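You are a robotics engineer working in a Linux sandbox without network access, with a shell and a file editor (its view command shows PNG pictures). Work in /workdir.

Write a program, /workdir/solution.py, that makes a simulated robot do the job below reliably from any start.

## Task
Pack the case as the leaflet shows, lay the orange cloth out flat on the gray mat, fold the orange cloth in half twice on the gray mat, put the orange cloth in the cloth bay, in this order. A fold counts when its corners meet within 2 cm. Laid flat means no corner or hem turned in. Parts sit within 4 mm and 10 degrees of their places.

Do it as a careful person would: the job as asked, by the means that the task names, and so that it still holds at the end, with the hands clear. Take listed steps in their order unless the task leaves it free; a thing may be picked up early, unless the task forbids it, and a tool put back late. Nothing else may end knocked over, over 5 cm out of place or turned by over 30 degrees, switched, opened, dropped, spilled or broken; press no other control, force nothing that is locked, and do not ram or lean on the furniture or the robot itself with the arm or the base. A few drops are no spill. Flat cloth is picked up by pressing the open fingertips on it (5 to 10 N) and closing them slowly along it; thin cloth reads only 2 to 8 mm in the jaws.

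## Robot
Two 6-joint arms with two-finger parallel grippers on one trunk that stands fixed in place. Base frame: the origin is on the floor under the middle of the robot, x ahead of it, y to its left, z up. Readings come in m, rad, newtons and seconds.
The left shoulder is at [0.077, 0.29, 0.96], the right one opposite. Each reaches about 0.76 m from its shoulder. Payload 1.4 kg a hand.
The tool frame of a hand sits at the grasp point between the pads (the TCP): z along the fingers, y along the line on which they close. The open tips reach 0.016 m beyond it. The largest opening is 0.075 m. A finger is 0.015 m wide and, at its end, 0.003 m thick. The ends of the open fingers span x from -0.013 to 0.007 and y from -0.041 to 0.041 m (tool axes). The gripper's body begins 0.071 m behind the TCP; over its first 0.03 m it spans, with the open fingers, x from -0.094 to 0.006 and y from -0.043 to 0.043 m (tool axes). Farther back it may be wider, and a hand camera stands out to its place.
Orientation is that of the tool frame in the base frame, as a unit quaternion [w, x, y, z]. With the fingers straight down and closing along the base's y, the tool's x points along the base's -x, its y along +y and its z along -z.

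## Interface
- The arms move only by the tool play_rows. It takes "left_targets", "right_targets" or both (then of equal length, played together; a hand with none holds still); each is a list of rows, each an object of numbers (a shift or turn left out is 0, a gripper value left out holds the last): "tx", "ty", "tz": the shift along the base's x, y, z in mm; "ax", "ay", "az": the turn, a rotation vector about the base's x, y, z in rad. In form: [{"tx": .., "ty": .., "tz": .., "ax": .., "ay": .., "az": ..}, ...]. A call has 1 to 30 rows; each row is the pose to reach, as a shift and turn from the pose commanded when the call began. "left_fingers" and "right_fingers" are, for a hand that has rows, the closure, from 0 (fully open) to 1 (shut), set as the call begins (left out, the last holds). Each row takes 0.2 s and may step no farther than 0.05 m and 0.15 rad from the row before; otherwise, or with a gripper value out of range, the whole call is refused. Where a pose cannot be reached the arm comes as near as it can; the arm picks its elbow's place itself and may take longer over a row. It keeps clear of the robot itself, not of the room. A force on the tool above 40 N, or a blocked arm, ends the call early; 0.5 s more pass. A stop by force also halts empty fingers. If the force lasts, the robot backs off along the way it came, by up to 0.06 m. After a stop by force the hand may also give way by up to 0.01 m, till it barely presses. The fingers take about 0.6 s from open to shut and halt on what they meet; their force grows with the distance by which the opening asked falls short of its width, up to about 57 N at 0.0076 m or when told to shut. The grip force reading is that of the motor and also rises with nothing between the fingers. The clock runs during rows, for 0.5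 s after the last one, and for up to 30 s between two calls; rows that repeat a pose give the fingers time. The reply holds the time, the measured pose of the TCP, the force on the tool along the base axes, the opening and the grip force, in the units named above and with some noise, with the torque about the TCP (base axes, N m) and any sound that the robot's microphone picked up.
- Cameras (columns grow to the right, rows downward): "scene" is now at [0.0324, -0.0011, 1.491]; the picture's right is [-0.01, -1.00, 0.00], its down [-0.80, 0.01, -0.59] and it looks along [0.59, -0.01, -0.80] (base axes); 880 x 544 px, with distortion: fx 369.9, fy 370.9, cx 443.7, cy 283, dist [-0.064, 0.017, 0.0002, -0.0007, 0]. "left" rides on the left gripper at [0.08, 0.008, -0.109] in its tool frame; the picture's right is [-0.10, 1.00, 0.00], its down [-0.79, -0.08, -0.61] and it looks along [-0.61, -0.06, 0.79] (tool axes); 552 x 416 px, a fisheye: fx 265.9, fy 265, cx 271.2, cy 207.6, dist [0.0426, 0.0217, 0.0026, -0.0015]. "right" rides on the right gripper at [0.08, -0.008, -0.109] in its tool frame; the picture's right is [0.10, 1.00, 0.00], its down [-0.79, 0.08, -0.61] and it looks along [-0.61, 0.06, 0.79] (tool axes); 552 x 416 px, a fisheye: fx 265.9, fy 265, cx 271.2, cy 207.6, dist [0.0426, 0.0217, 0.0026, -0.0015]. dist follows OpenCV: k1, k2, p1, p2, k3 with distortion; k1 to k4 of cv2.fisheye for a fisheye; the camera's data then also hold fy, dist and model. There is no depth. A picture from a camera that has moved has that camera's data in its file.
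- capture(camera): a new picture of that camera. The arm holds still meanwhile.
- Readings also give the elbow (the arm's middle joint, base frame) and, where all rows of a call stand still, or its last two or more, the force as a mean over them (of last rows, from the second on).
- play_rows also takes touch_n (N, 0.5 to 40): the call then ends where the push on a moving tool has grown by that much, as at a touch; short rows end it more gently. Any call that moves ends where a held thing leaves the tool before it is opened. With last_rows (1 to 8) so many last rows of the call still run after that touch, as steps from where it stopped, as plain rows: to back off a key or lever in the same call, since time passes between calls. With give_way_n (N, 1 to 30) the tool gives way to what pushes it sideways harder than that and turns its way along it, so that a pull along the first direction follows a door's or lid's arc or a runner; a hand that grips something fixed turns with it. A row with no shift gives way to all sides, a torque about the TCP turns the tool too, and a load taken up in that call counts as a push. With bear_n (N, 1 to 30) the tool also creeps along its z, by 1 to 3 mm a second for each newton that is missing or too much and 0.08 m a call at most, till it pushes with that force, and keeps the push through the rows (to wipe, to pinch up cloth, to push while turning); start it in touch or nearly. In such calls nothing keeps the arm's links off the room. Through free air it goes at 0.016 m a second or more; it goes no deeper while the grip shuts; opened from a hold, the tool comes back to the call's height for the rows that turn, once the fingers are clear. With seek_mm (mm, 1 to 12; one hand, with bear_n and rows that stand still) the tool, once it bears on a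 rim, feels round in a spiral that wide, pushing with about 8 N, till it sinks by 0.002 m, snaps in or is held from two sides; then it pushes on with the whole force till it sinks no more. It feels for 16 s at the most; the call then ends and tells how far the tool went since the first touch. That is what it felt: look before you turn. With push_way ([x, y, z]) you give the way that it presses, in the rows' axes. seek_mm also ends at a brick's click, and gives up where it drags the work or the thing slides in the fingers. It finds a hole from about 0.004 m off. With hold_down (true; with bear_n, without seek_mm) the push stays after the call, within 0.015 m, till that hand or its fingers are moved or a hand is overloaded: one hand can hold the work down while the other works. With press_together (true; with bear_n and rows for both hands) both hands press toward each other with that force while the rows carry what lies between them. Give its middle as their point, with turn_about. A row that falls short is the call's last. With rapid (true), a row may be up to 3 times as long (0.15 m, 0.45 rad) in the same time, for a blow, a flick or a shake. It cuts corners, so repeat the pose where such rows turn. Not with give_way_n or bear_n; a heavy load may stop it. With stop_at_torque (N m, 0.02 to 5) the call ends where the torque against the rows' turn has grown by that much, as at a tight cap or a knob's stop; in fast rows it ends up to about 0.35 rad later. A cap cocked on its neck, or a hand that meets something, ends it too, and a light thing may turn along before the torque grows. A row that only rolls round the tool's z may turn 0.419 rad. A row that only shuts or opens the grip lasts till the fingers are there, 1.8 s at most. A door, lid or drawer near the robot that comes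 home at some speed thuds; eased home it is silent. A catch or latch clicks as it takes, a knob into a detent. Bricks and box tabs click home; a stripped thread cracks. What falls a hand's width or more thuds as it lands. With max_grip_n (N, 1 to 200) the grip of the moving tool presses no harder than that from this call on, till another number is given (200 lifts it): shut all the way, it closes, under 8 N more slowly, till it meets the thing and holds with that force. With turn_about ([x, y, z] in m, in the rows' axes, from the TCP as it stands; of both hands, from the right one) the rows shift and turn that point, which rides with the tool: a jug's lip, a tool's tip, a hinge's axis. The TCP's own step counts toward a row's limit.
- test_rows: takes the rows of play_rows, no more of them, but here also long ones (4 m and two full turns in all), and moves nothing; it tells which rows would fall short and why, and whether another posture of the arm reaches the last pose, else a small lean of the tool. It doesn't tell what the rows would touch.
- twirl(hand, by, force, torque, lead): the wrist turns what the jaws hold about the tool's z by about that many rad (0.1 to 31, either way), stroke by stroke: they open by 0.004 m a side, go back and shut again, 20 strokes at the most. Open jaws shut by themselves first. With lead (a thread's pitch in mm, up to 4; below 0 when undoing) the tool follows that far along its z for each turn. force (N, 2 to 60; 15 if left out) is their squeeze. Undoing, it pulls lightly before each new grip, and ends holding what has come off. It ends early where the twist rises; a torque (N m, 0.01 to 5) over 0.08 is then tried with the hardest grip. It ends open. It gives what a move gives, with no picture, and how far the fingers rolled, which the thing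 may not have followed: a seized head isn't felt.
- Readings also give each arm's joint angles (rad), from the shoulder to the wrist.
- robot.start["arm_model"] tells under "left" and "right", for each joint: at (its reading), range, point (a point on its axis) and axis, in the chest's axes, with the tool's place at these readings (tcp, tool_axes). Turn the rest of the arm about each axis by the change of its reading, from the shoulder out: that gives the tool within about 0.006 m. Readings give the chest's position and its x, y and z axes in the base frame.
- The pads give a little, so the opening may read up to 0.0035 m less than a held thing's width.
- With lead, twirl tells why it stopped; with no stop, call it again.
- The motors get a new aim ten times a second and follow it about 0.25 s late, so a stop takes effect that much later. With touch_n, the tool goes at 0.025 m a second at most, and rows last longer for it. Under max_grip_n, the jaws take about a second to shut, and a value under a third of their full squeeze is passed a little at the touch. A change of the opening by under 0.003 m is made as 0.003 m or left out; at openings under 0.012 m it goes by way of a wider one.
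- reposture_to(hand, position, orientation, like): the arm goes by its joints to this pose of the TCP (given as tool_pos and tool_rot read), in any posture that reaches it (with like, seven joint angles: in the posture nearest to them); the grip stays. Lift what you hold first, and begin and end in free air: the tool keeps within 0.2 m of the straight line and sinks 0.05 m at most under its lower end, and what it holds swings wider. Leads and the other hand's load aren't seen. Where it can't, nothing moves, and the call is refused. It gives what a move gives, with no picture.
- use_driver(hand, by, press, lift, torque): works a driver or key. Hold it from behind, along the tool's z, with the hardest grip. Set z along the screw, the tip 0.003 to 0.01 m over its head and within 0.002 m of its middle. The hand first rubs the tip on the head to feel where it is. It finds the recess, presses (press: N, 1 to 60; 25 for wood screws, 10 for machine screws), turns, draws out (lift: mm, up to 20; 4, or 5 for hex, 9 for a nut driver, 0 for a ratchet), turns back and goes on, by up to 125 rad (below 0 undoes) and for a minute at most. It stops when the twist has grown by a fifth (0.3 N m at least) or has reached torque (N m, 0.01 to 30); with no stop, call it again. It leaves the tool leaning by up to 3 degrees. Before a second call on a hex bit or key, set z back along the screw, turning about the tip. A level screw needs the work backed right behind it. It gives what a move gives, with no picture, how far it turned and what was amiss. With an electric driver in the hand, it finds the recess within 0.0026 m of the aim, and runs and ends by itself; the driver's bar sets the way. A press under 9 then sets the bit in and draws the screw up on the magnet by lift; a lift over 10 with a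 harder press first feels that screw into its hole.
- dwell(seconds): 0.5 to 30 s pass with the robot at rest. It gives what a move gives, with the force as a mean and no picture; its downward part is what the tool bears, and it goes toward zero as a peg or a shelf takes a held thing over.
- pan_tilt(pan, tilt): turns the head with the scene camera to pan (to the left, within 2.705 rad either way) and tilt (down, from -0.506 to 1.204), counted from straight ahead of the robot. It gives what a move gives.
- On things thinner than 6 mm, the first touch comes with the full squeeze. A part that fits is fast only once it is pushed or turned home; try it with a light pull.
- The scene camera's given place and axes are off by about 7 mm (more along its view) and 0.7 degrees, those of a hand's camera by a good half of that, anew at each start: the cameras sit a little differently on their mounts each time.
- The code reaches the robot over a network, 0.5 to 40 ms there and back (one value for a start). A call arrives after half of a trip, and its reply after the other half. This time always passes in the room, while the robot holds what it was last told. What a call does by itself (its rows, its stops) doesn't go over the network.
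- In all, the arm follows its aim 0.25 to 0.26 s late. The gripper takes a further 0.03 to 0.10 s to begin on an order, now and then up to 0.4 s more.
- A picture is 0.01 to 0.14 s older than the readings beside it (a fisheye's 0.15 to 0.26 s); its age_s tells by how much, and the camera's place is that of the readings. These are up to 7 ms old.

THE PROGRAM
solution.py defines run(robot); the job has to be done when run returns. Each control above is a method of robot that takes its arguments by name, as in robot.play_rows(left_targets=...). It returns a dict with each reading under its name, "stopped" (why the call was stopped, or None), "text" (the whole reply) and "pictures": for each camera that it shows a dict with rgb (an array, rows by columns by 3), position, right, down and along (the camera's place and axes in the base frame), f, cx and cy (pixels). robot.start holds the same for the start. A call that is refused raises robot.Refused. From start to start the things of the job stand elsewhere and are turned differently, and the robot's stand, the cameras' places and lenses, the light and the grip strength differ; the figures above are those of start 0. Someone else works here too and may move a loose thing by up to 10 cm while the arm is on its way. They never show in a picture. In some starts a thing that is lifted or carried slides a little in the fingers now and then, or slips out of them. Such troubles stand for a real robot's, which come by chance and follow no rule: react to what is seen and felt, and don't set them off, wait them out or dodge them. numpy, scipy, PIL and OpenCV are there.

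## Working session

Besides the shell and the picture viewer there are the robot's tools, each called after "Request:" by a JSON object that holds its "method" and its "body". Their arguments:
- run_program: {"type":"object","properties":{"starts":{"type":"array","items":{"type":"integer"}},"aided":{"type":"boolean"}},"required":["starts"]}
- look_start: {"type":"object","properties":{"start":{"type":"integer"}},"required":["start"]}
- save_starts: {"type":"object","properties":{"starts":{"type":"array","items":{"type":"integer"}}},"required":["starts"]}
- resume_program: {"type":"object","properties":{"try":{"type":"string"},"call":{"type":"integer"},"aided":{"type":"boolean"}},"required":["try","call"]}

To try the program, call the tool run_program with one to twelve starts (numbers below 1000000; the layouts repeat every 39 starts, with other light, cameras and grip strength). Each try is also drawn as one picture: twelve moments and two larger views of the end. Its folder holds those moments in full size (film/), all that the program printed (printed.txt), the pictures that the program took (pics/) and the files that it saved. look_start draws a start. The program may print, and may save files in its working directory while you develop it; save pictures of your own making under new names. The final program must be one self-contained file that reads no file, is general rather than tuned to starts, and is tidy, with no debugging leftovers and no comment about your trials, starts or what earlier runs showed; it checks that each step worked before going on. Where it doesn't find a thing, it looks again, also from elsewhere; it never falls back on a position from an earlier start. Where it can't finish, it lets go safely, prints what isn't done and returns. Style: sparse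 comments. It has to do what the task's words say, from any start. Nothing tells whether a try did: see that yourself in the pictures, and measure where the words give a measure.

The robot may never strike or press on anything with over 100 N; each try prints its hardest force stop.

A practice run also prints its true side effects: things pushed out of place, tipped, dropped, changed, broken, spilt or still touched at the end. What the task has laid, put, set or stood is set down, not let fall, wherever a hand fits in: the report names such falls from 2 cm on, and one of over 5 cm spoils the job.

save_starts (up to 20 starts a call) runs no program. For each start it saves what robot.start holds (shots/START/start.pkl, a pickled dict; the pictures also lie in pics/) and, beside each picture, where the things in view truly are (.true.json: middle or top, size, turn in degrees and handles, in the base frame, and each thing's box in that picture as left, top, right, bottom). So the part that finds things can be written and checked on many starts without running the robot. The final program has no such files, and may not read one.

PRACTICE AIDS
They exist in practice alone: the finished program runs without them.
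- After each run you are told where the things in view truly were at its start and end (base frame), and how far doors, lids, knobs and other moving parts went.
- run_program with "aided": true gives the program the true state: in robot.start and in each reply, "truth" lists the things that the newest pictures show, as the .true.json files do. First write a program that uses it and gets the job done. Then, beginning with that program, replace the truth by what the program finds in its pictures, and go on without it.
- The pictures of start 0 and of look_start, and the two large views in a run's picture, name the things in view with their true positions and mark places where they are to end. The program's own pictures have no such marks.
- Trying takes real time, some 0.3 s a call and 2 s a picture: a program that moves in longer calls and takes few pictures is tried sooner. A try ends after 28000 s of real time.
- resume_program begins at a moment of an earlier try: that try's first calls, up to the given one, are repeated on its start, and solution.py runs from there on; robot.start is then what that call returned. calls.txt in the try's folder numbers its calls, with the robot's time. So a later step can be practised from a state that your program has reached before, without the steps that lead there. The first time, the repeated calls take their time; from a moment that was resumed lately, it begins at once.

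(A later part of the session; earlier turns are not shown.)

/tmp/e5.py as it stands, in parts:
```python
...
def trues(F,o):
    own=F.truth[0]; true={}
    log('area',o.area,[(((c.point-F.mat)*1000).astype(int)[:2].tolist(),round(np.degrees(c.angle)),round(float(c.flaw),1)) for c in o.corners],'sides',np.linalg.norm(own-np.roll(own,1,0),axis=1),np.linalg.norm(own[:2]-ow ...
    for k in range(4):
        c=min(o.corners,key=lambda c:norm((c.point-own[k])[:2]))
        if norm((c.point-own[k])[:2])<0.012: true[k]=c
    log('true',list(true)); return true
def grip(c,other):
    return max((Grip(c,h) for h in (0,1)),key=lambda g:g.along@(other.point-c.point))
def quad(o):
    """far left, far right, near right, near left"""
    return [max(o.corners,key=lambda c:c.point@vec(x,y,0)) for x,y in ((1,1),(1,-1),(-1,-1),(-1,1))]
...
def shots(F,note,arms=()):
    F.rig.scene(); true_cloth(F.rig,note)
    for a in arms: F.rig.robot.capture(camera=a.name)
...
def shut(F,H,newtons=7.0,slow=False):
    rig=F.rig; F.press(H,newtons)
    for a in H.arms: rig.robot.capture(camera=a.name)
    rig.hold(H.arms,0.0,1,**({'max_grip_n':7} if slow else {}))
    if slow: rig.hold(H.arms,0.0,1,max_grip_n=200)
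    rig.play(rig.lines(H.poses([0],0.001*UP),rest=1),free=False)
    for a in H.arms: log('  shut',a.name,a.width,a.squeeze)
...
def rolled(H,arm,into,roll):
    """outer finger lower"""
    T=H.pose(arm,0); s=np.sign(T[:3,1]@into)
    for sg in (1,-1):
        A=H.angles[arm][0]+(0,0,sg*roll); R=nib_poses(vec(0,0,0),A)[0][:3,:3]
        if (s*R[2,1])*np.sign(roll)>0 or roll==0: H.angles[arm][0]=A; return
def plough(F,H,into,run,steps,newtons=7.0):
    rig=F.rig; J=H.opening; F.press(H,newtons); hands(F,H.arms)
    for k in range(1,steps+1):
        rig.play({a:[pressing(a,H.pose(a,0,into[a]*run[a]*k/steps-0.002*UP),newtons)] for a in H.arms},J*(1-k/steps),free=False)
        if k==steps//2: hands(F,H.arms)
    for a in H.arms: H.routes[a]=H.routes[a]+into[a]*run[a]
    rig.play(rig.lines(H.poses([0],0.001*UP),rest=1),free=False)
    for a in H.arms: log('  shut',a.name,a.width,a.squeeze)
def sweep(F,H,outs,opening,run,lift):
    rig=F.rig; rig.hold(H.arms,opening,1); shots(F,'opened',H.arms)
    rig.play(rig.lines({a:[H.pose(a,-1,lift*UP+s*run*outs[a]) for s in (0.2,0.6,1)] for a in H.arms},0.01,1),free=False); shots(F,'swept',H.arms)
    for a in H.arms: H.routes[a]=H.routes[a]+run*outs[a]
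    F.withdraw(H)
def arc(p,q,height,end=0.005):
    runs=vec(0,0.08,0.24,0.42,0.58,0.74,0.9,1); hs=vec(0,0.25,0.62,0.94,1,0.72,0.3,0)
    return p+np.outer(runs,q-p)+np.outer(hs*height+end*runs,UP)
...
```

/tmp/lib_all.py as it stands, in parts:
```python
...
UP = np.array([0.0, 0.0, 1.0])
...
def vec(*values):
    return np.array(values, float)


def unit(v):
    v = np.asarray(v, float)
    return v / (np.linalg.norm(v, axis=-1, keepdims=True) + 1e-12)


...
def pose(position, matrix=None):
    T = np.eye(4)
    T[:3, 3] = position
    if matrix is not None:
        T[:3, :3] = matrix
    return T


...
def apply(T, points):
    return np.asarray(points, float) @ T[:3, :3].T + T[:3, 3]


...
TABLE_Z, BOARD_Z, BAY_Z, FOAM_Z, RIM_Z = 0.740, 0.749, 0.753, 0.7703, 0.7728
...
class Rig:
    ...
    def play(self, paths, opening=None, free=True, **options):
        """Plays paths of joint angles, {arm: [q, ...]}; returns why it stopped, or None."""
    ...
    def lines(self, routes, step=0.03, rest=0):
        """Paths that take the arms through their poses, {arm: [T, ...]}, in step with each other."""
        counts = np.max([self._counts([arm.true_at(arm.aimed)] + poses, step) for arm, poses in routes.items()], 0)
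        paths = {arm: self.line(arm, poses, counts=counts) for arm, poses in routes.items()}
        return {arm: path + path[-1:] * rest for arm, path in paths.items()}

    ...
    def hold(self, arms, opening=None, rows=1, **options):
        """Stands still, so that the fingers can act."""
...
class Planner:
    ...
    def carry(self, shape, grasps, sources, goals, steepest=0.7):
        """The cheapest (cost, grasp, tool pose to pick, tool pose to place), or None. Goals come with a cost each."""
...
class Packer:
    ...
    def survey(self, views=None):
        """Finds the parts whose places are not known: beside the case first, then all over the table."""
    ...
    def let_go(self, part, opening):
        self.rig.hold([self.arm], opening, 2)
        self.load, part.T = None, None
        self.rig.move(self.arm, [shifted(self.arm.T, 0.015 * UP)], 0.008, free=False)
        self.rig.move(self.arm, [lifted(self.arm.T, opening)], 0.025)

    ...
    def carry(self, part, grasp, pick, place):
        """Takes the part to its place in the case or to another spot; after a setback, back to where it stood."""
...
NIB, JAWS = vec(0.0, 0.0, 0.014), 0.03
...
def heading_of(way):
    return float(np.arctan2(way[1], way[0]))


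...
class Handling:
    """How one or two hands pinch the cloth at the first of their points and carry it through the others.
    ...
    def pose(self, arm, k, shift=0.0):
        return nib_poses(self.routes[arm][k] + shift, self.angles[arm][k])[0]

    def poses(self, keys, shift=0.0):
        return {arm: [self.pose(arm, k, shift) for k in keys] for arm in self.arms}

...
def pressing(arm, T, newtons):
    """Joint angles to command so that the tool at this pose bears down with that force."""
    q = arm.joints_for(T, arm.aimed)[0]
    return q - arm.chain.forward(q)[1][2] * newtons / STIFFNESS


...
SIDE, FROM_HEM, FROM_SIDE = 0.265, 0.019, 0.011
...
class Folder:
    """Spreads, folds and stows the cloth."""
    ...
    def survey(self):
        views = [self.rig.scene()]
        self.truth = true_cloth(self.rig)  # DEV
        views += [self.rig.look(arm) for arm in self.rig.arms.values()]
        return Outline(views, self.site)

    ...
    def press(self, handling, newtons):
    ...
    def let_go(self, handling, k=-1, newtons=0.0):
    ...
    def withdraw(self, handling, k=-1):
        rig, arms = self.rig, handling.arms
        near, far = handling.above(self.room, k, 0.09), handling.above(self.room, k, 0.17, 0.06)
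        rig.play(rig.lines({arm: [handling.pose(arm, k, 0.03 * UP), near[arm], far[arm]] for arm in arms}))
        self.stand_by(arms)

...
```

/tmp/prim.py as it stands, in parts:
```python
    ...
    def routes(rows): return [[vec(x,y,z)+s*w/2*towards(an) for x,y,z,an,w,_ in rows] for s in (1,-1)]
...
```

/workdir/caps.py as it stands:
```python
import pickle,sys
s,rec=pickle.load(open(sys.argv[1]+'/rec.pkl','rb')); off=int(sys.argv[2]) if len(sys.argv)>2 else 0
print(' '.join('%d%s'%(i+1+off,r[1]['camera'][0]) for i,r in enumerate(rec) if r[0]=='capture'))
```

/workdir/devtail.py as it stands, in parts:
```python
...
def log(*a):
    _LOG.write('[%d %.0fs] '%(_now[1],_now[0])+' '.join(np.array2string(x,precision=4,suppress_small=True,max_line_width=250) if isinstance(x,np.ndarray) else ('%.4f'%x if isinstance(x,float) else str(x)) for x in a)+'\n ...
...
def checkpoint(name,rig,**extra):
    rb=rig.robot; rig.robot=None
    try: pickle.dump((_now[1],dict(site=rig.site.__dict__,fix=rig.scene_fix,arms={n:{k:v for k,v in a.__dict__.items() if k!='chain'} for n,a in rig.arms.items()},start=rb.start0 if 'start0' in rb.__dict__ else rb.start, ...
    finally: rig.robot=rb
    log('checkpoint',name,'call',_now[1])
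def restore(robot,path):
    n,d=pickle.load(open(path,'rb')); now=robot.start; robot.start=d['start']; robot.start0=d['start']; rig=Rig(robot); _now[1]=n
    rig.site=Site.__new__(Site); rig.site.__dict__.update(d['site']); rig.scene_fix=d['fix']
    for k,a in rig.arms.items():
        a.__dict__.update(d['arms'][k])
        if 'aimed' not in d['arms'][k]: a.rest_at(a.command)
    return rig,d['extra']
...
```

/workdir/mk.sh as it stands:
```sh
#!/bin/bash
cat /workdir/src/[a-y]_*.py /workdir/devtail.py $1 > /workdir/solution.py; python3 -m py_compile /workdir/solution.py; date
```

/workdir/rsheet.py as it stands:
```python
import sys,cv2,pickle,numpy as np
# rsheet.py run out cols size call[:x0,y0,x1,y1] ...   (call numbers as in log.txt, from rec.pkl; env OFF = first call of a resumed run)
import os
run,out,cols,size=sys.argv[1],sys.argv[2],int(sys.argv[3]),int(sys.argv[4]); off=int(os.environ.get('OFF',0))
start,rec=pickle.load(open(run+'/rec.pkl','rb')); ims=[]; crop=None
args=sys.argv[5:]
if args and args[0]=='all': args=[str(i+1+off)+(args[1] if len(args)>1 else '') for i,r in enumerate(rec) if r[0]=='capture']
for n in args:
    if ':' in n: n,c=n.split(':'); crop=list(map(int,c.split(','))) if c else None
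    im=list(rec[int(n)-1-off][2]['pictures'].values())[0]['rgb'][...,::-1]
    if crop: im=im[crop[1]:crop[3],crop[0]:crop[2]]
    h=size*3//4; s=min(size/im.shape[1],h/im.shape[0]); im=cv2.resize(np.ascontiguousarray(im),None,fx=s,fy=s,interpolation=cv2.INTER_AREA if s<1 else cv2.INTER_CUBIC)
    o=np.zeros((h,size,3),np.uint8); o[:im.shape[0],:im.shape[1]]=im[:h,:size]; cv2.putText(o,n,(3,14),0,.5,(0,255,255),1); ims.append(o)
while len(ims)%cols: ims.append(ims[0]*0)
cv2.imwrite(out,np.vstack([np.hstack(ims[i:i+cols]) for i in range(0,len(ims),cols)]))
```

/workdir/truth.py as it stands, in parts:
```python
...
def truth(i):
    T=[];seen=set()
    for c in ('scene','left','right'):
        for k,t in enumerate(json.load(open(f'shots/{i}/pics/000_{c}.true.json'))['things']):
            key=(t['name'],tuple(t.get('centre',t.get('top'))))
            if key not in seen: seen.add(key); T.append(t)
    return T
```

Request:
{"method": "resume_program", "body": {"try": "runs/017_start7", "call": 88, "aided": true}}

```text
start 7: the program ran to its end; ended at 245 s after 74 calls; force stops 0; side effects: none; picture: runs/026_start7/film.png
truly, at the start (base frame, m): splicing block middle [0.474, -0.631, 0.755], turned 26.0 degrees; leader roll middle [0.389, -0.611, 0.748], turned 139.0 degrees; leader roll middle [0.383, -0.499, 0.757], turned -84.0 degrees; splicing roll middle [0.292, -0.558, 0.753], turned -172.0 degrees; head brush middle [0.461, -0.47, 0.784], turned 12.0 degrees; oil bottle middle [0.252, -0.619, 0.777], turned -132.0 degrees; head cleaner bottle middle [0.519, -0.488, 0.787], turned -111.0 degrees; swab tube middle [0.355, -0.419, 0.788], turned 50.0 degrees; orange cloth middle [0.414, 0.115, 0.757], its own corners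 [[0.416, 0.23, 0.741], [0.421, 0.134, 0.741], [0.478, 0.009, 0.741], [0.332, 0.11, 0.741]], 27% lying open; gray mat top [0.395, 0.04, 0.74], turned -90.0 degrees; cloth bay top [0.458, -0.282, 0.753], turned -90.0 degrees; case board middle [0.395, -0.36, 0.744], turned -90.0 degrees; tape care case middle [0.395, -0.282, 0.774], turned -90.0 degrees
truly, at the end (base frame, m): splicing block middle [0.474, -0.631, 0.755], turned 26.0 degrees; leader roll middle [0.389, -0.611, 0.748], turned 139.0 degrees; leader roll middle [0.383, -0.499, 0.757], turned -84.0 degrees; splicing roll middle [0.292, -0.558, 0.753], turned -172.0 degrees; head brush middle [0.461, -0.47, 0.784], turned 12.0 degrees; oil bottle middle [0.252, -0.619, 0.777], turned -132.0 degrees; head cleaner bottle middle [0.519, -0.488, 0.787], turned -111.0 degrees; swab tube middle [0.355, -0.419, 0.788], turned 50.0 degrees; orange cloth middle [0.346, 0.109, 0.746], its own corners [[0.301, 0.2, 0.741], [0.272, 0.018, 0.742], [0.301, 0.196, 0.751], [0.295, 0.201, 0.741]], 33% lying open; gray mat top [0.395, 0.04, 0.74], turned -90.0 degrees; cloth bay top [0.458, -0.282, 0.753], turned -90.0 degrees; tape care case middle [0.395, -0.282, 0.774], turned -90.0 degrees; case board middle [0.395, -0.36, 0.744], turned -90.0 degrees; case leaflet middle [0.683, -0.161, 0.873], turned -87.0 degrees
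```

```bash
cd /workdir; for r in runs/026*; do echo $r; grep -v -e carried -e pressed $r/log.txt | cut -c1-190; python3 caps.py $r 88; done
```

```text
runs/026_start7
[89 0s]  TRUE open 0.9800 top 0.7450 corners [[118, 160, 1], [114, -104, 1], [-149, -99, 1], [-148, 168, 1]]
[91 0s] area 0.0688 [([-147, -101], 84, 0.5), ([114, -103], 88, 0.6), ([115, 160], 87, 0.3), ([-149, 166], 87, 0.5)] sides [0.2661 0.264  0.263  0.267 ] [0.372  0.3777]
[91 0s] true [0, 1, 2, 3]
[91 0s] pinch [('left', [-16, 151], [1.57, -0.15, 0.0], [1.57, -0.15, 0.0], np.float64(0.0)), ('right', [-16, -90], [1.57, 0.0, 0.0], [1.57, 0.0, 0.0], np.float64(0.0))] cost 0.0769
[101 187s]   shut left 0.0016 56.7000
[101 187s]   shut right 0.0016 10.4000
[102 187s] pinched TRUE open 0.9100 top 0.7520 corners [[106, 162, 1], [101, -106, 1], [-139, -102, 1], [-135, 167, 2]]
[106 191s] top TRUE open 0.1000 top 0.8850 corners [[-112, 159, 13], [-94, -102, 16], [-113, -108, 11], [-120, 160, 17]]
[110 194s] arrived TRUE open 0.4900 top 0.7570 corners [[-96, 162, 1], [-79, -98, 1], [-114, -109, 1], [-112, 159, 1]]
[114 196s] opened TRUE open 0.5000 top 0.7580 corners [[-96, 162, 1], [-80, -98, 1], [-115, -109, 1], [-112, 159, 1]]
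[118 198s] swept TRUE open 0.4900 top 0.7560 corners [[-93, 163, 1], [-80, -98, 1], [-116, -103, 1], [-99, 164, 1]]
[123 206s]  TRUE open 0.4900 top 0.7560 corners [[-93, 163, 1], [-80, -98, 1], [-116, -104, 1], [-99, 164, 1]]
[125 206s] area 0.0349 [([-114, -102], 89, 0.3), ([6, -110], 103, 1.0), ([34, 153], 87, 0.4), ([-99, 162], 92, 0.4)] sides [0.0061 0.2613 0.0365 0.2685] [0.268  0.2627]
[125 206s] true [0, 2, 3]
[125 206s] checkpoint f1 call 125
[125 206s] pinch [('left', [-62, -95], [-0.08, 0.0, -0.04], [-0.08, 0.0, 0.0], np.float64(0.0))] cost 0.0000
[136 219s]   shut left 0.0061 32.8000
[137 219s] pinched TRUE open 0.4700 top 0.7560 corners [[-94, 160, 1], [-75, -82, 7], [-107, -106, 1], [-99, 160, 1]]
[140 224s] arrived TRUE open 0.3300 top 0.7720 corners [[-94, 161, 1], [-124, -22, 2], [-73, 97, 31], [-99, 161, 1]]
[143 225s] opened TRUE open 0.3300 top 0.7710 corners [[-94, 160, 1], [-123, -22, 2], [-93, 155, 14], [-100, 161, 1]]
[146 227s] swept TRUE open 0.3300 top 0.7710 corners [[-94, 160, 1], [-123, -22, 2], [-92, 156, 14], [-100, 161, 1]]
[150 232s]  TRUE open 0.3300 top 0.7710 corners [[-94, 160, 1], [-123, -22, 2], [-92, 156, 14], [-100, 161, 1]]
[152 232s] area 0.0226 [([-108, -45], 101, 1.9), ([24, 19], 118, 1.6), ([33, 150], 88, 0.3), ([-100, 158], 92, 0.4), ([-127, -29], 79, 1.9)] sides [0.0061 0.1843 0.1811 0.0161] [0.0137 0.184
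[152 232s] true [0, 1, 2, 3]
[152 232s] checkpoint f2 call 152
[156 239s] dabbing TRUE open 0.3300 top 0.7710 corners [[-94, 160, 0], [-123, -22, 2], [-94, 156, 2], [-100, 161, 1]]
[159 240s] dabbed TRUE open 0.3300 top 0.7710 corners [[-94, 160, 1], [-123, -22, 2], [-94, 156, 11], [-100, 161, 1]]
[162 245s] wall 316.8804
89s 90l 91r 94l 95r 98l 99r 102s 103l 104r 106s 107l 108r 110s 111l 112r 114s 115l 116r 118s 119l 120r 123s 124l 125r 128l 131l 133l 137s 138l 140s 141l 143s 144l 146s 147l 150s 151l 152r 156s 157l 159s 160l
```

```bash
cd /workdir; OFF=88 python3 rsheet.py runs/026_start7 v/a1.png 6 320 107:106,40,446,295 111 115 119 108 112 116 120 133 138 141 144 147 157 160 106:310,180,530,345 123:320,220,500,355 150
```

```text
(no output)
```

View /workdir/v/a1.png

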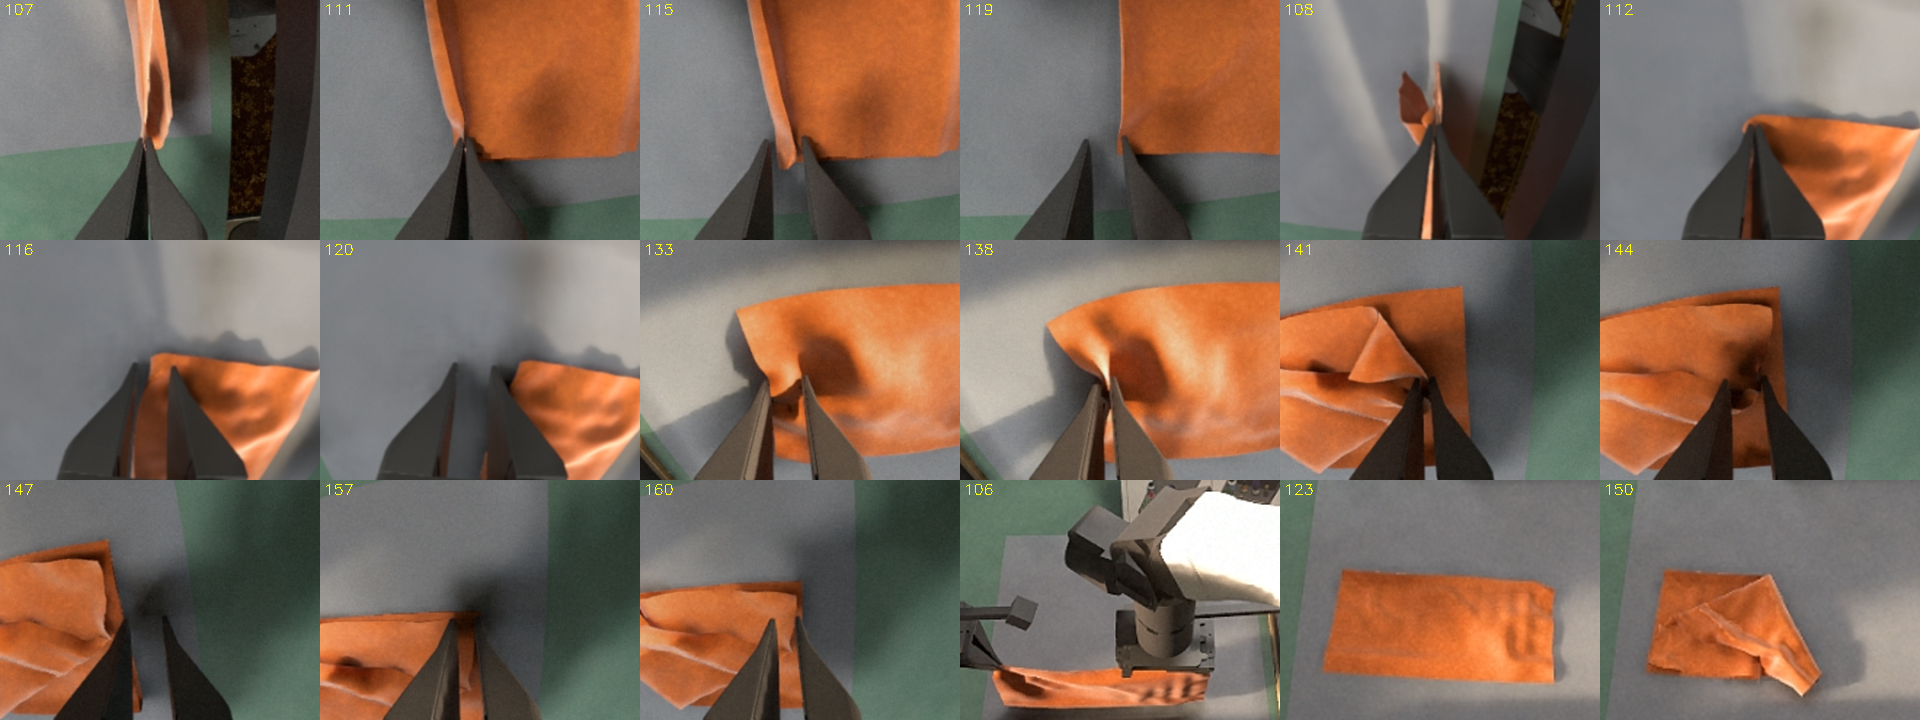

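```bash
cd /workdir
cat >> /tmp/common.py <<'E'
def iron(F,H,outs,aparts,run,lift=0.001,newtons=2.5):
    rig=F.rig; rig.hold(H.arms,0.02,1); shots(F,'opened')
    rig.play(rig.lines({a:[H.pose(a,-1,lift*UP+s*run*outs[a]) for s in (0.5,1)] for a in H.arms},0.01,1),free=False); shots(F,'swept',H.arms)
    low={a:run*outs[a]+(TABLE_Z-H.routes[a][-1][2])*UP for a in H.arms}
    rig.play({a:[pressing(a,H.pose(a,-1,low[a]+s*aparts[a]),n) for s,n in ((0,0),(0,newtons),(0,newtons),(0.5,newtons),(1,newtons),(1,newtons))] for a in H.arms},free=False); shots(F,'ironed',H.arms)
    for a in H.arms: log('  slid',a.name,(apply(a.T,NIB)-H.routes[a][-1])*1000,a.force)
    for a in H.arms: H.routes[a]=H.routes[a]+run*outs[a]+aparts[a]*0.6
    rig.play(rig.lines(H.poses([-1],0.03*UP),0.015,1),free=False); shots(F,'raised',H.arms)
E
cat > /tmp/x.py <<'E'
def experiment(robot):
    rig,_=restore(robot,'/workdir/runs/017_start7/cp_s4.pkl'); F=Folder(rig); L,R=rig.left,rig.right
    o=F.survey(); trues(F,o); fl,fr,nr,nl=quad(o)
    grips={L:grip(fl,fr),R:grip(fr,fl)}; ends={L:grip(nl,nr),R:grip(nr,nl)}
    for a,g in grips.items(): g.point=g.point+(0.022-0.015-FROM_HEM)*g.into+0.002*g.along
    H=Handling(F.room,{a:arc(g.point,ends[a].point+(0.024-FROM_HEM)*ends[a].into+0.002*ends[a].along,0.105) for a,g in grips.items()},{a:g.closing for a,g in grips.items()},slack=0.3)
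    shut(F,H); shots(F,'pinched'); F.carry(H,range(1,8),0.03); shots(F,'arrived',H.arms)
    iron(F,H,{a:g.into for a,g in grips.items()},{a:-0.014*g.along for a,g in grips.items()},0.028); F.withdraw(H)
    o=F.survey(); trues(F,o); checkpoint('f1',rig)
    fl,fr,nr,nl=quad(o); into=-unit(fr.point+nr.point-fl.point-nl.point); J=0.034
    p=(fr.point*0.3+nr.point*0.7)+(J/2-0.006)*into; q=(fl.point*0.29+nl.point*0.71)-(0.033+J/2)*into
    H=Handling(F.room,{L:arc(p,q,0.1,0.008)},{L:heading_of(into)},opening=J,slack=0.15); rolled(H,L,into,0.04)
    plough(F,H,{L:into},{L:J/2},3); shots(F,'pinched',H.arms); F.carry(H,range(1,8),0.02); shots(F,'arrived',H.arms)
    sweep(F,H,{L:into},0.02,0.04,0.0)
    o=F.survey(); trues(F,o); checkpoint('f2',rig)
E
cat /tmp/common.py /tmp/x.py > /tmp/e5.py; ./mk.sh /tmp/e5.py
```

```text
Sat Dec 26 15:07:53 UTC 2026
```

Request:
{"method": "resume_program", "body": {"try": "runs/017_start7", "call": 88, "aided": true}}

```text
start 7: the program ran to its end; ended at 228 s after 64 calls; force stops 0; side effects: none; picture: runs/027_start7/film.png
truly, at the start (base frame, m): splicing block middle [0.474, -0.631, 0.755], turned 26.0 degrees; leader roll middle [0.389, -0.611, 0.748], turned 139.0 degrees; leader roll middle [0.383, -0.499, 0.757], turned -84.0 degrees; splicing roll middle [0.292, -0.558, 0.753], turned -172.0 degrees; head brush middle [0.461, -0.47, 0.784], turned 12.0 degrees; oil bottle middle [0.252, -0.619, 0.777], turned -132.0 degrees; head cleaner bottle middle [0.519, -0.488, 0.787], turned -111.0 degrees; swab tube middle [0.355, -0.419, 0.788], turned 50.0 degrees; orange cloth middle [0.414, 0.115, 0.757], its own corners [[0.416, 0.23, 0.741], [0.421, 0.134, 0.741], [0.478, 0.009, 0.741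], [0.332, 0.11, 0.741]], 27% lying open; gray mat top [0.395, 0.04, 0.74], turned -90.0 degrees; cloth bay top [0.458, -0.282, 0.753], turned -90.0 degrees; case board middle [0.395, -0.36, 0.744], turned -90.0 degrees; tape care case middle [0.395, -0.282, 0.774], turned -90.0 degrees
truly, at the end (base frame, m): splicing block middle [0.474, -0.631, 0.755], turned 26.0 degrees; leader roll middle [0.389, -0.611, 0.748], turned 139.0 degrees; leader roll middle [0.383, -0.499, 0.757], turned -84.0 degrees; splicing roll middle [0.292, -0.558, 0.753], turned -172.0 degrees; head brush middle [0.461, -0.47, 0.784], turned 12.0 degrees; oil bottle middle [0.252, -0.619, 0.777], turned -132.0 degrees; head cleaner bottle middle [0.519, -0.488, 0.787], turned -111.0 degrees; swab tube middle [0.355, -0.419, 0.788], turned 50.0 degrees; orange cloth middle [0.297, 0.176, 0.745], its own corners [[0.247, 0.24, 0.741], [0.256, 0.259, 0.741], [0.253, 0.253, 0.757], [0.25, 0.242, 0.741]], 26% lying open; gray mat top [0.395, 0.04, 0.74], turned -90.0 degrees; cloth bay top [0.458, -0.282, 0.753], turned -90.0 degrees; tape care case middle [0.395, -0.282, 0.774], turned -90.0 degrees; case board middle [0.395, -0.36, 0.744], turned -90.0 degrees; case leaflet middle [0.683, -0.161, 0.873], turned -87.0 degrees
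```

```bash
cd /workdir; for r in runs/027*; do echo $r; grep -v -e carried -e pressed $r/log.txt | cut -c1-190; python3 caps.py $r 88; done
```

```text
runs/027_start7
[89 0s]  TRUE open 0.9800 top 0.7450 corners [[118, 160, 1], [114, -104, 1], [-149, -99, 1], [-148, 168, 1]]
[91 0s] area 0.0688 [([-147, -101], 84, 0.5), ([114, -103], 87, 0.6), ([115, 160], 87, 0.3), ([-149, 166], 87, 0.6)] sides [0.2661 0.264  0.263  0.267 ] [0.372  0.3777]
[91 0s] true [0, 1, 2, 3]
[91 0s] pinch [('left', [108, 148], [1.55, 0.0, 0.0], [1.55, 0.0, 0.0], np.float64(0.0)), ('right', [108, -90], [1.55, 0.15, 0.0], [1.55, 0.15, 0.0], np.float64(0.0))] cost 0.1771
[101 183s]   shut left 0.0016 57.1000
[101 183s]   shut right 0.0017 57.1000
[102 183s] pinched TRUE open 0.9600 top 0.7560 corners [[105, 159, 1], [104, -101, 6], [-141, -100, 1], [-139, 167, 1]]
[104 187s] arrived TRUE open 0.4900 top 0.7540 corners [[-125, 168, 4], [-125, -99, 4], [-142, -100, 1], [-149, 167, 2]]
[108 188s] opened TRUE open 0.4900 top 0.7560 corners [[-126, 165, 16], [-120, -97, 16], [-142, -100, 1], [-149, 167, 1]]
[110 190s] swept TRUE open 0.5000 top 0.7520 corners [[-147, 166, 6], [-152, -97, 8], [-147, -98, 1], [-149, 167, 2]]
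[114 192s] ironed TRUE open 0.5000 top 0.7520 corners [[-145, 173, 1], [-153, -97, 3], [-146, -100, 0], [-147, 171, 0]]
[116 192s]   slid left [-26.7928   9.0339  -1.4348] [ 3.1 -2.1  1.8]
[116 192s]   slid right [-28.4452  -3.889   -0.9078] [0.6 3.9 1.5]
[118 193s] raised TRUE open 0.4900 top 0.7520 corners [[-144, 170, 10], [-149, -96, 12], [-146, -98, 1], [-148, 170, 1]]
[123 201s]  TRUE open 0.4900 top 0.7520 corners [[-144, 170, 10], [-149, -96, 12], [-146, -98, 1], [-148, 170, 1]]
[125 201s] area 0.0345 [([-144, -99], 91, 0.2), ([-16, -100], 88, 0.4), ([-19, 168], 87, 0.3), ([-149, 168], 88, 0.5)] sides [0.0098 0.2661 0.0116 0.268 ] [0.2682 0.2662]
[125 201s] true [0, 1, 2, 3]
[125 201s] checkpoint f1 call 125
[125 201s] pinch [('left', [-106, -89], [0.02, 0.0, -0.04], [0.02, 0.0, 0.0], np.float64(0.0))] cost 0.0000
[136 215s]   shut left 0.0029 13.9000
[137 215s] pinched TRUE open 0.4500 top 0.7650 corners [[-150, 155, 10], [-128, -90, 25], [-132, -94, 1], [-151, 158, 2]]
[140 219s] arrived TRUE open 0.2400 top 0.7750 corners [[-150, 163, 8], [-133, 129, 35], [-138, 123, 7], [-150, 165, 2]]
[143 220s] opened TRUE open 0.2400 top 0.7820 corners [[-151, 163, 7], [-137, 133, 42], [-136, 113, 18], [-150, 165, 2]]
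[146 222s] swept TRUE open 0.2400 top 0.7740 corners [[-146, 200, 7], [-131, 203, 30], [-133, 154, 24], [-145, 202, 2]]
[150 228s]  TRUE open 0.2600 top 0.7630 corners [[-148, 200, 1], [-139, 219, 1], [-142, 213, 17], [-145, 202, 1]]
[152 228s] area 0.0180 [([-172, 81], 92, 0.3), ([-40, 61], 88, 0.5), ([-21, 164], 158, 5.2), ([-28, 207], 82, 0.8), ([-138, 220], 83, 1.5)] sides [0.0036 0.021  0.0173 0.0196] [0.0215 0.018 
[152 228s] true [1, 2]
[152 228s] checkpoint f2 call 152
[152 228s] wall 286.3501
89s 90l 91r 94l 95r 98l 99r 102s 104s 105l 106r 108s 110s 111l 112r 114s 115l 116r 118s 119l 120r 123s 124l 125r 128l 131l 133l 137s 138l 140s 141l 143s 144l 146s 147l 150s 151l 152r
```

```bash
cd /workdir; OFF=88 python3 rsheet.py runs/027_start7 v/a1.png 6 320 111:106,40,446,295 115 119 112 116 120 133 138 141 144 147 123:320,240,500,375 146 150 151:150,150,350,300 124
```

```text
(no output)
```

View /workdir/v/a1.png

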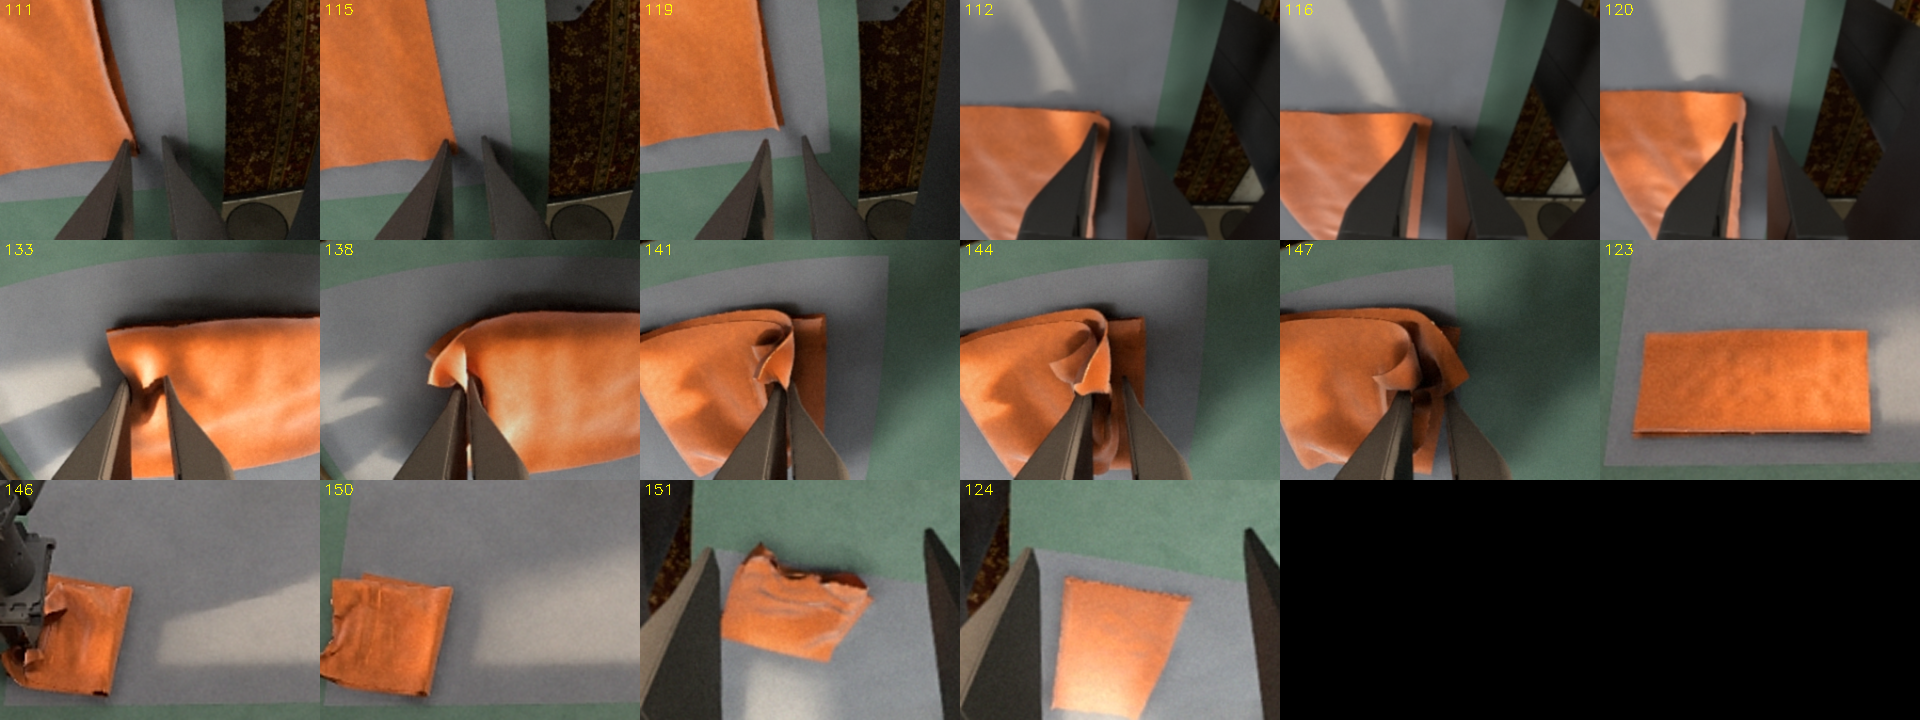

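```bash
cd /workdir
cat > /tmp/x.py <<'E'
def experiment(robot):
    rig,_=restore(robot,'/workdir/runs/017_start7/cp_s4.pkl'); F=Folder(rig); L,R=rig.left,rig.right
    o=F.survey(); trues(F,o); fl,fr,nr,nl=quad(o)
    grips={L:grip(fl,fr),R:grip(fr,fl)}; ends={L:grip(nl,nr),R:grip(nr,nl)}
    for a,g in grips.items(): g.point=g.point+(0.022-0.015-FROM_HEM)*g.into+0.002*g.along
    H=Handling(F.room,{a:arc(g.point,ends[a].point+(0.024-FROM_HEM)*ends[a].into+0.002*ends[a].along,0.105) for a,g in grips.items()},{a:g.closing for a,g in grips.items()},slack=0.3)
    shut(F,H); F.carry(H,range(1,8),0.03)
    iron(F,H,{a:g.into for a,g in grips.items()},{a:-0.014*g.along for a,g in grips.items()},0.028); F.withdraw(H)
    o=F.survey(); trues(F,o); checkpoint('f1',rig)
    fl,fr,nr,nl=quad(o); into=-unit(fr.point+nr.point-fl.point-nl.point); J=0.031
    p=(fr.point*0.15+nr.point*0.85)+(J/2-0.006)*into; q=(fl.point*0.15+nl.point*0.85)-(0.030+J/2)*into
    H=Handling(F.room,{L:arc(p,q,0.105,0.009)},{L:heading_of(into)},opening=J,slack=0.15); rolled(H,L,into,0.04)
    plough(F,H,{L:into},{L:J/2},3); shots(F,'pinched',H.arms); F.carry(H,range(1,5),0.02,0); shots(F,'top',H.arms); F.carry(H,range(5,8),0.02); shots(F,'arrived',H.arms)
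    iron(F,H,{L:into},{L:0*into},0.03,0.005); F.withdraw(H)
    o=F.survey(); trues(F,o); checkpoint('f2',rig)
    c=F.truth[0][2]*(1,1,0)+TABLE_Z*UP; d=unit(vec(1,-1,0)); p=c+0.023*d+0.003*UP
    H=Handling(F.room,{L:[p]},{L:heading_of(d)},slack=0.15); shut(F,H,5); shots(F,'repinched',H.arms); F.let_go(H,0,3); shots(F,'set'); F.survey()
E
cat /tmp/common.py /tmp/x.py > /tmp/e5.py; ./mk.sh /tmp/e5.py
```

```text
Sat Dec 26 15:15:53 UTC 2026
```

Request:
{"method": "resume_program", "body": {"try": "runs/017_start7", "call": 88, "aided": true}}

```text
start 7: the program ran to its end; ended at 256 s after 86 calls; force stops 0; side effects: none; picture: runs/028_start7/film.png
truly, at the start (base frame, m): splicing block middle [0.474, -0.631, 0.755], turned 26.0 degrees; leader roll middle [0.389, -0.611, 0.748], turned 139.0 degrees; leader roll middle [0.383, -0.499, 0.757], turned -84.0 degrees; splicing roll middle [0.292, -0.558, 0.753], turned -172.0 degrees; head brush middle [0.461, -0.47, 0.784], turned 12.0 degrees; oil bottle middle [0.252, -0.619, 0.777], turned -132.0 degrees; head cleaner bottle middle [0.519, -0.488, 0.787], turned -111.0 degrees; swab tube middle [0.355, -0.419, 0.788], turned 50.0 degrees; orange cloth middle [0.414, 0.115, 0.757], its own corners [[0.416, 0.23, 0.741], [0.421, 0.134, 0.741], [0.478, 0.009, 0.741], [0.332, 0.11, 0.741]], 27% lying open; gray mat top [0.395, 0.04, 0.74], turned -90.0 degrees; cloth bay top [0.458, -0.282, 0.753], turned -90.0 degrees; case board middle [0.395, -0.36, 0.744], turned -90.0 degrees; tape care case middle [0.395, -0.282, 0.774], turned -90.0 degrees
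truly, at the end (base frame, m): splicing block middle [0.474, -0.631, 0.755], turned 26.0 degrees; leader roll middle [0.389, -0.611, 0.748], turned 139.0 degrees; leader roll middle [0.383, -0.499, 0.757], turned -84.0 degrees; splicing roll middle [0.292, -0.558, 0.753], turned -172.0 degrees; head brush middle [0.461, -0.47, 0.784], turned 12.0 degrees; oil bottle middle [0.252, -0.619, 0.777], turned -132.0 degrees; head cleaner bottle middle [0.519, -0.488, 0.787], turned -111.0 degrees; swab tube middle [0.355, -0.419, 0.788], turned 50.0 degrees; orange cloth middle [0.304, 0.148, 0.745], its own corners [[0.249, 0.21, 0.745], [0.276, 0.223, 0.753], [0.268, 0.19, 0.756], [0.249, 0.214, 0.743]], 24% lying open; gray mat top [0.395, 0.04, 0.74], turned -90.0 degrees; cloth bay top [0.458, -0.282, 0.753], turned -90.0 degrees; tape care case middle [0.395, -0.282, 0.774], turned -90.0 degrees; case board middle [0.395, -0.36, 0.744], turned -90.0 degrees; case leaflet middle [0.683, -0.161, 0.873], turned -87.0 degrees
```

```bash
cd /workdir; for r in runs/028*; do echo $r; grep -v -e carried -e pressed $r/log.txt | cut -c1-190 | tail -22; python3 caps.py $r 88; done
```

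```text
runs/028_start7
[121 201s] true [1, 2, 3]
[121 201s] checkpoint f1 call 121
[121 201s] pinch [('left', [-125, -82], [0.0, -0.15, -0.04], [0.0, -0.15, 0.0], np.float64(0.0))] cost 0.0724
[132 214s]   shut left 0.0023 7.5000
[133 214s] pinched TRUE open 0.4600 top 0.7590 corners [[-134, 159, 19], [-136, -79, 11], [-136, -84, 2], [-148, 169, 2]]
[136 216s] top TRUE open 0.2900 top 0.8610 corners [[-131, 163, 19], [-131, 51, 114], [-127, 46, 112], [-146, 173, 2]]
[139 219s] arrived TRUE open 0.2400 top 0.7710 corners [[-144, 167, 10], [-131, 142, 16], [-125, 139, 16], [-146, 173, 3]]
[142 220s] opened TRUE open 0.2400 top 0.7690 corners [[-144, 167, 11], [-131, 139, 22], [-134, 131, 16], [-146, 173, 3]]
[144 222s] swept TRUE open 0.2400 top 0.7710 corners [[-147, 168, 5], [-123, 179, 16], [-134, 151, 26], [-146, 173, 3]]
[147 224s] ironed TRUE open 0.2400 top 0.7720 corners [[-147, 169, 1], [-134, 182, 12], [-135, 151, 27], [-146, 173, 1]]
[148 224s]   slid left [-0.826  30.6124 -5.0302] [-1.91 -0.76  7.84]
[150 225s] raised TRUE open 0.2400 top 0.7700 corners [[-147, 168, 3], [-123, 184, 10], [-131, 146, 29], [-146, 173, 2]]
[154 230s]  TRUE open 0.2400 top 0.7700 corners [[-147, 168, 3], [-123, 184, 10], [-131, 146, 29], [-146, 173, 2]]
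[156 230s] area 0.0165 [([-150, 47], 94, 0.4), ([-14, 47], 86, 0.4), ([-17, 166], 89, 0.2), ([-129, 181], 129, 3.3), ([-147, 167], 123, 2.6)] sides [0.0052 0.0297 0.0432 0.041 ] [0.0376 0.02
[156 230s] true [0, 1, 3]
[156 230s] checkpoint f2 call 156
[156 230s] pinch [('left', [-116, 127], [0.79, 0.0, 0.0], [0.79, 0.0, 0.0], np.float64(0.0))] cost 0.0000
[164 247s]   shut left 0.0021 7.4000
[165 247s] repinched TRUE open 0.2400 top 0.7690 corners [[-146, 169, 8], [-117, 177, 26], [-113, 136, 5], [-146, 174, 3]]
[171 256s] set TRUE open 0.2400 top 0.7680 corners [[-146, 170, 5], [-119, 183, 13], [-127, 150, 16], [-146, 174, 3]]
[172 256s]  TRUE open 0.2400 top 0.7680 corners [[-146, 170, 5], [-119, 183, 13], [-127, 150, 16], [-146, 174, 3]]
[174 256s] wall 294.1658
89s 90l 91r 94l 95r 98l 99r 104s 106s 107l 108r 110s 111l 112r 114s 115l 116r 119s 120l 121r 124l 127l 129l 133s 134l 136s 137l 139s 140l 142s 144s 145l 147s 148l 150s 151l 154s 155l 156r 159l 162l 165s 166l 171s 172s 173l 174r
```

```bash
cd /workdir; sed -n 5,17p runs/028_start7/log.txt | cut -c1-170; OFF=88 python3 rsheet.py runs/028_start7 v/a1.png 6 320 124:106,40,446,295 127:176,100,376,250 129 134 137:106,40,446,295 140:176,100,376,250 145 148 151 159 166 119:320,240,500,375 136 139 154 172
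```

```text
[97 181s]   pressed left miss [-0.6  0.9 -1.6  7.5  2.5  3.2] F [-6.1  0.9 10.2]
[97 181s]   pressed right miss [-1.1  1.  -2.   5.1  4.6 -3.5] F [ 6.6  3.6 10.9]
[101 183s]   shut left 0.0016 56.8000
[101 183s]   shut right 0.0016 57.1000
[102 187s]   carried left 0.0016 57.0000 miss [-0.5 -3.1 -0.4 -7.1  1.2  0.1] F [ 0.2 -0.2  2.3]
[102 187s]   carried right 0.0016 56.6000 miss [ 1.4  1.6 -0.8 17.1 -2.3  2.1] F [0.6 1.4 2.4]
[104 188s] opened TRUE open 0.4800 top 0.7590 corners [[-112, 157, 2], [-121, -86, 17], [-145, -92, 1], [-141, 174, 3]]
[106 189s] swept TRUE open 0.4900 top 0.7580 corners [[-130, 166, 18], [-150, -83, 9], [-145, -92, 1], [-147, 174, 3]]
[110 191s] ironed TRUE open 0.5000 top 0.7580 corners [[-131, 172, 18], [-152, -87, 1], [-145, -89, 0], [-143, 182, 1]]
[112 191s]   slid left [-25.4803   8.8278  -2.0961] [ 1.5 -3.1  2.3]
[112 191s]   slid right [-29.0953  -7.6507  -2.3768] [0.2 3.9 0.9]
[114 193s] raised TRUE open 0.4900 top 0.7580 corners [[-131, 170, 18], [-147, -87, 12], [-147, -88, 1], [-144, 181, 2]]
[119 201s]  TRUE open 0.4900 top 0.7580 corners [[-131, 170, 18], [-147, -87, 12], [-147, -88, 1], [-144, 181, 2]]
```

View /workdir/v/a1.png

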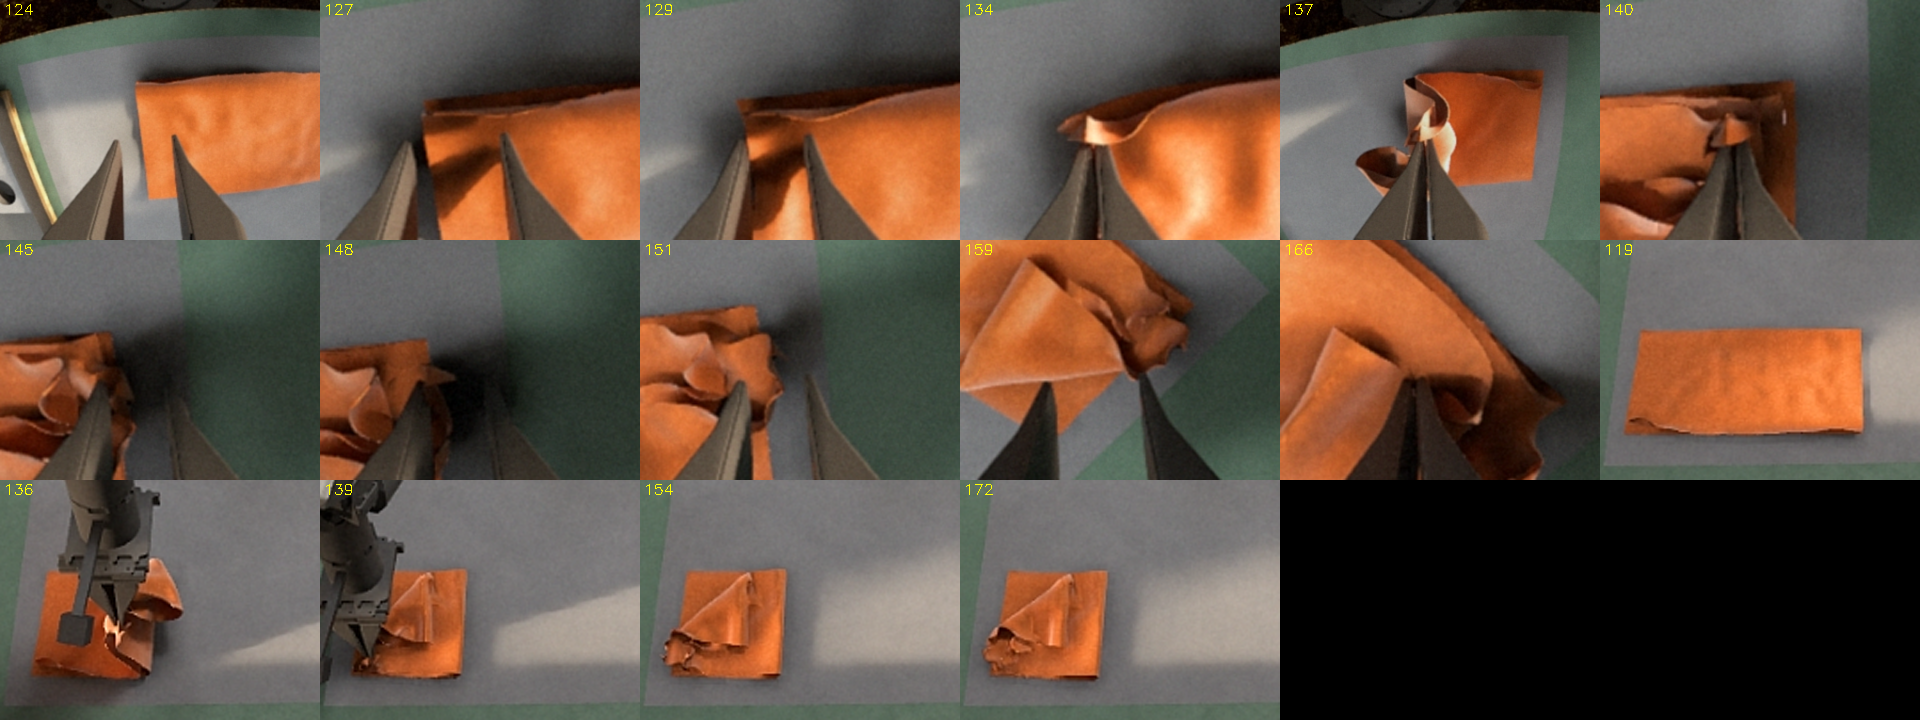

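```bash
cd /workdir; OFF=88 python3 rsheet.py runs/028_start7 v/a1.png 6 320 98:196,120,356,240 107 111 115 99 108;  OFF=88 python3 rsheet.py runs/027_start7 v/a2.png 6 320 98:196,120,356,240 105 111 115 99 106; python3 -c "
import cv2,numpy as np
cv2.imwrite('v/a.png',np.vstack([cv2.imread('v/a1.png'),cv2.imread('v/a2.png')]))"; grep -n "pressed\|carried" runs/027_start7/log.txt | head -4
```

```text
5:[97 181s]   pressed left miss [-0.8  0.3 -1.1  5.1  3.7  1. ] F [ 0.4 -0.2 10.8]
6:[97 181s]   pressed right miss [-1.8  0.4 -2.6 -0.7  5.4 -5.4] F [ 3.1  1.7 11.1]
10:[103 187s]   carried left 0.0016 57.3000 miss [-0.8 -2.3 -1.3 -5.3  4.7 -2.5] F [1.1 1.5 2.2]
11:[103 187s]   carried right 0.0017 57.0000 miss [ 0.7 -1.7 -1.6  4.6  2.  -2.6] F [ 1.2 -0.3  1.3]
```

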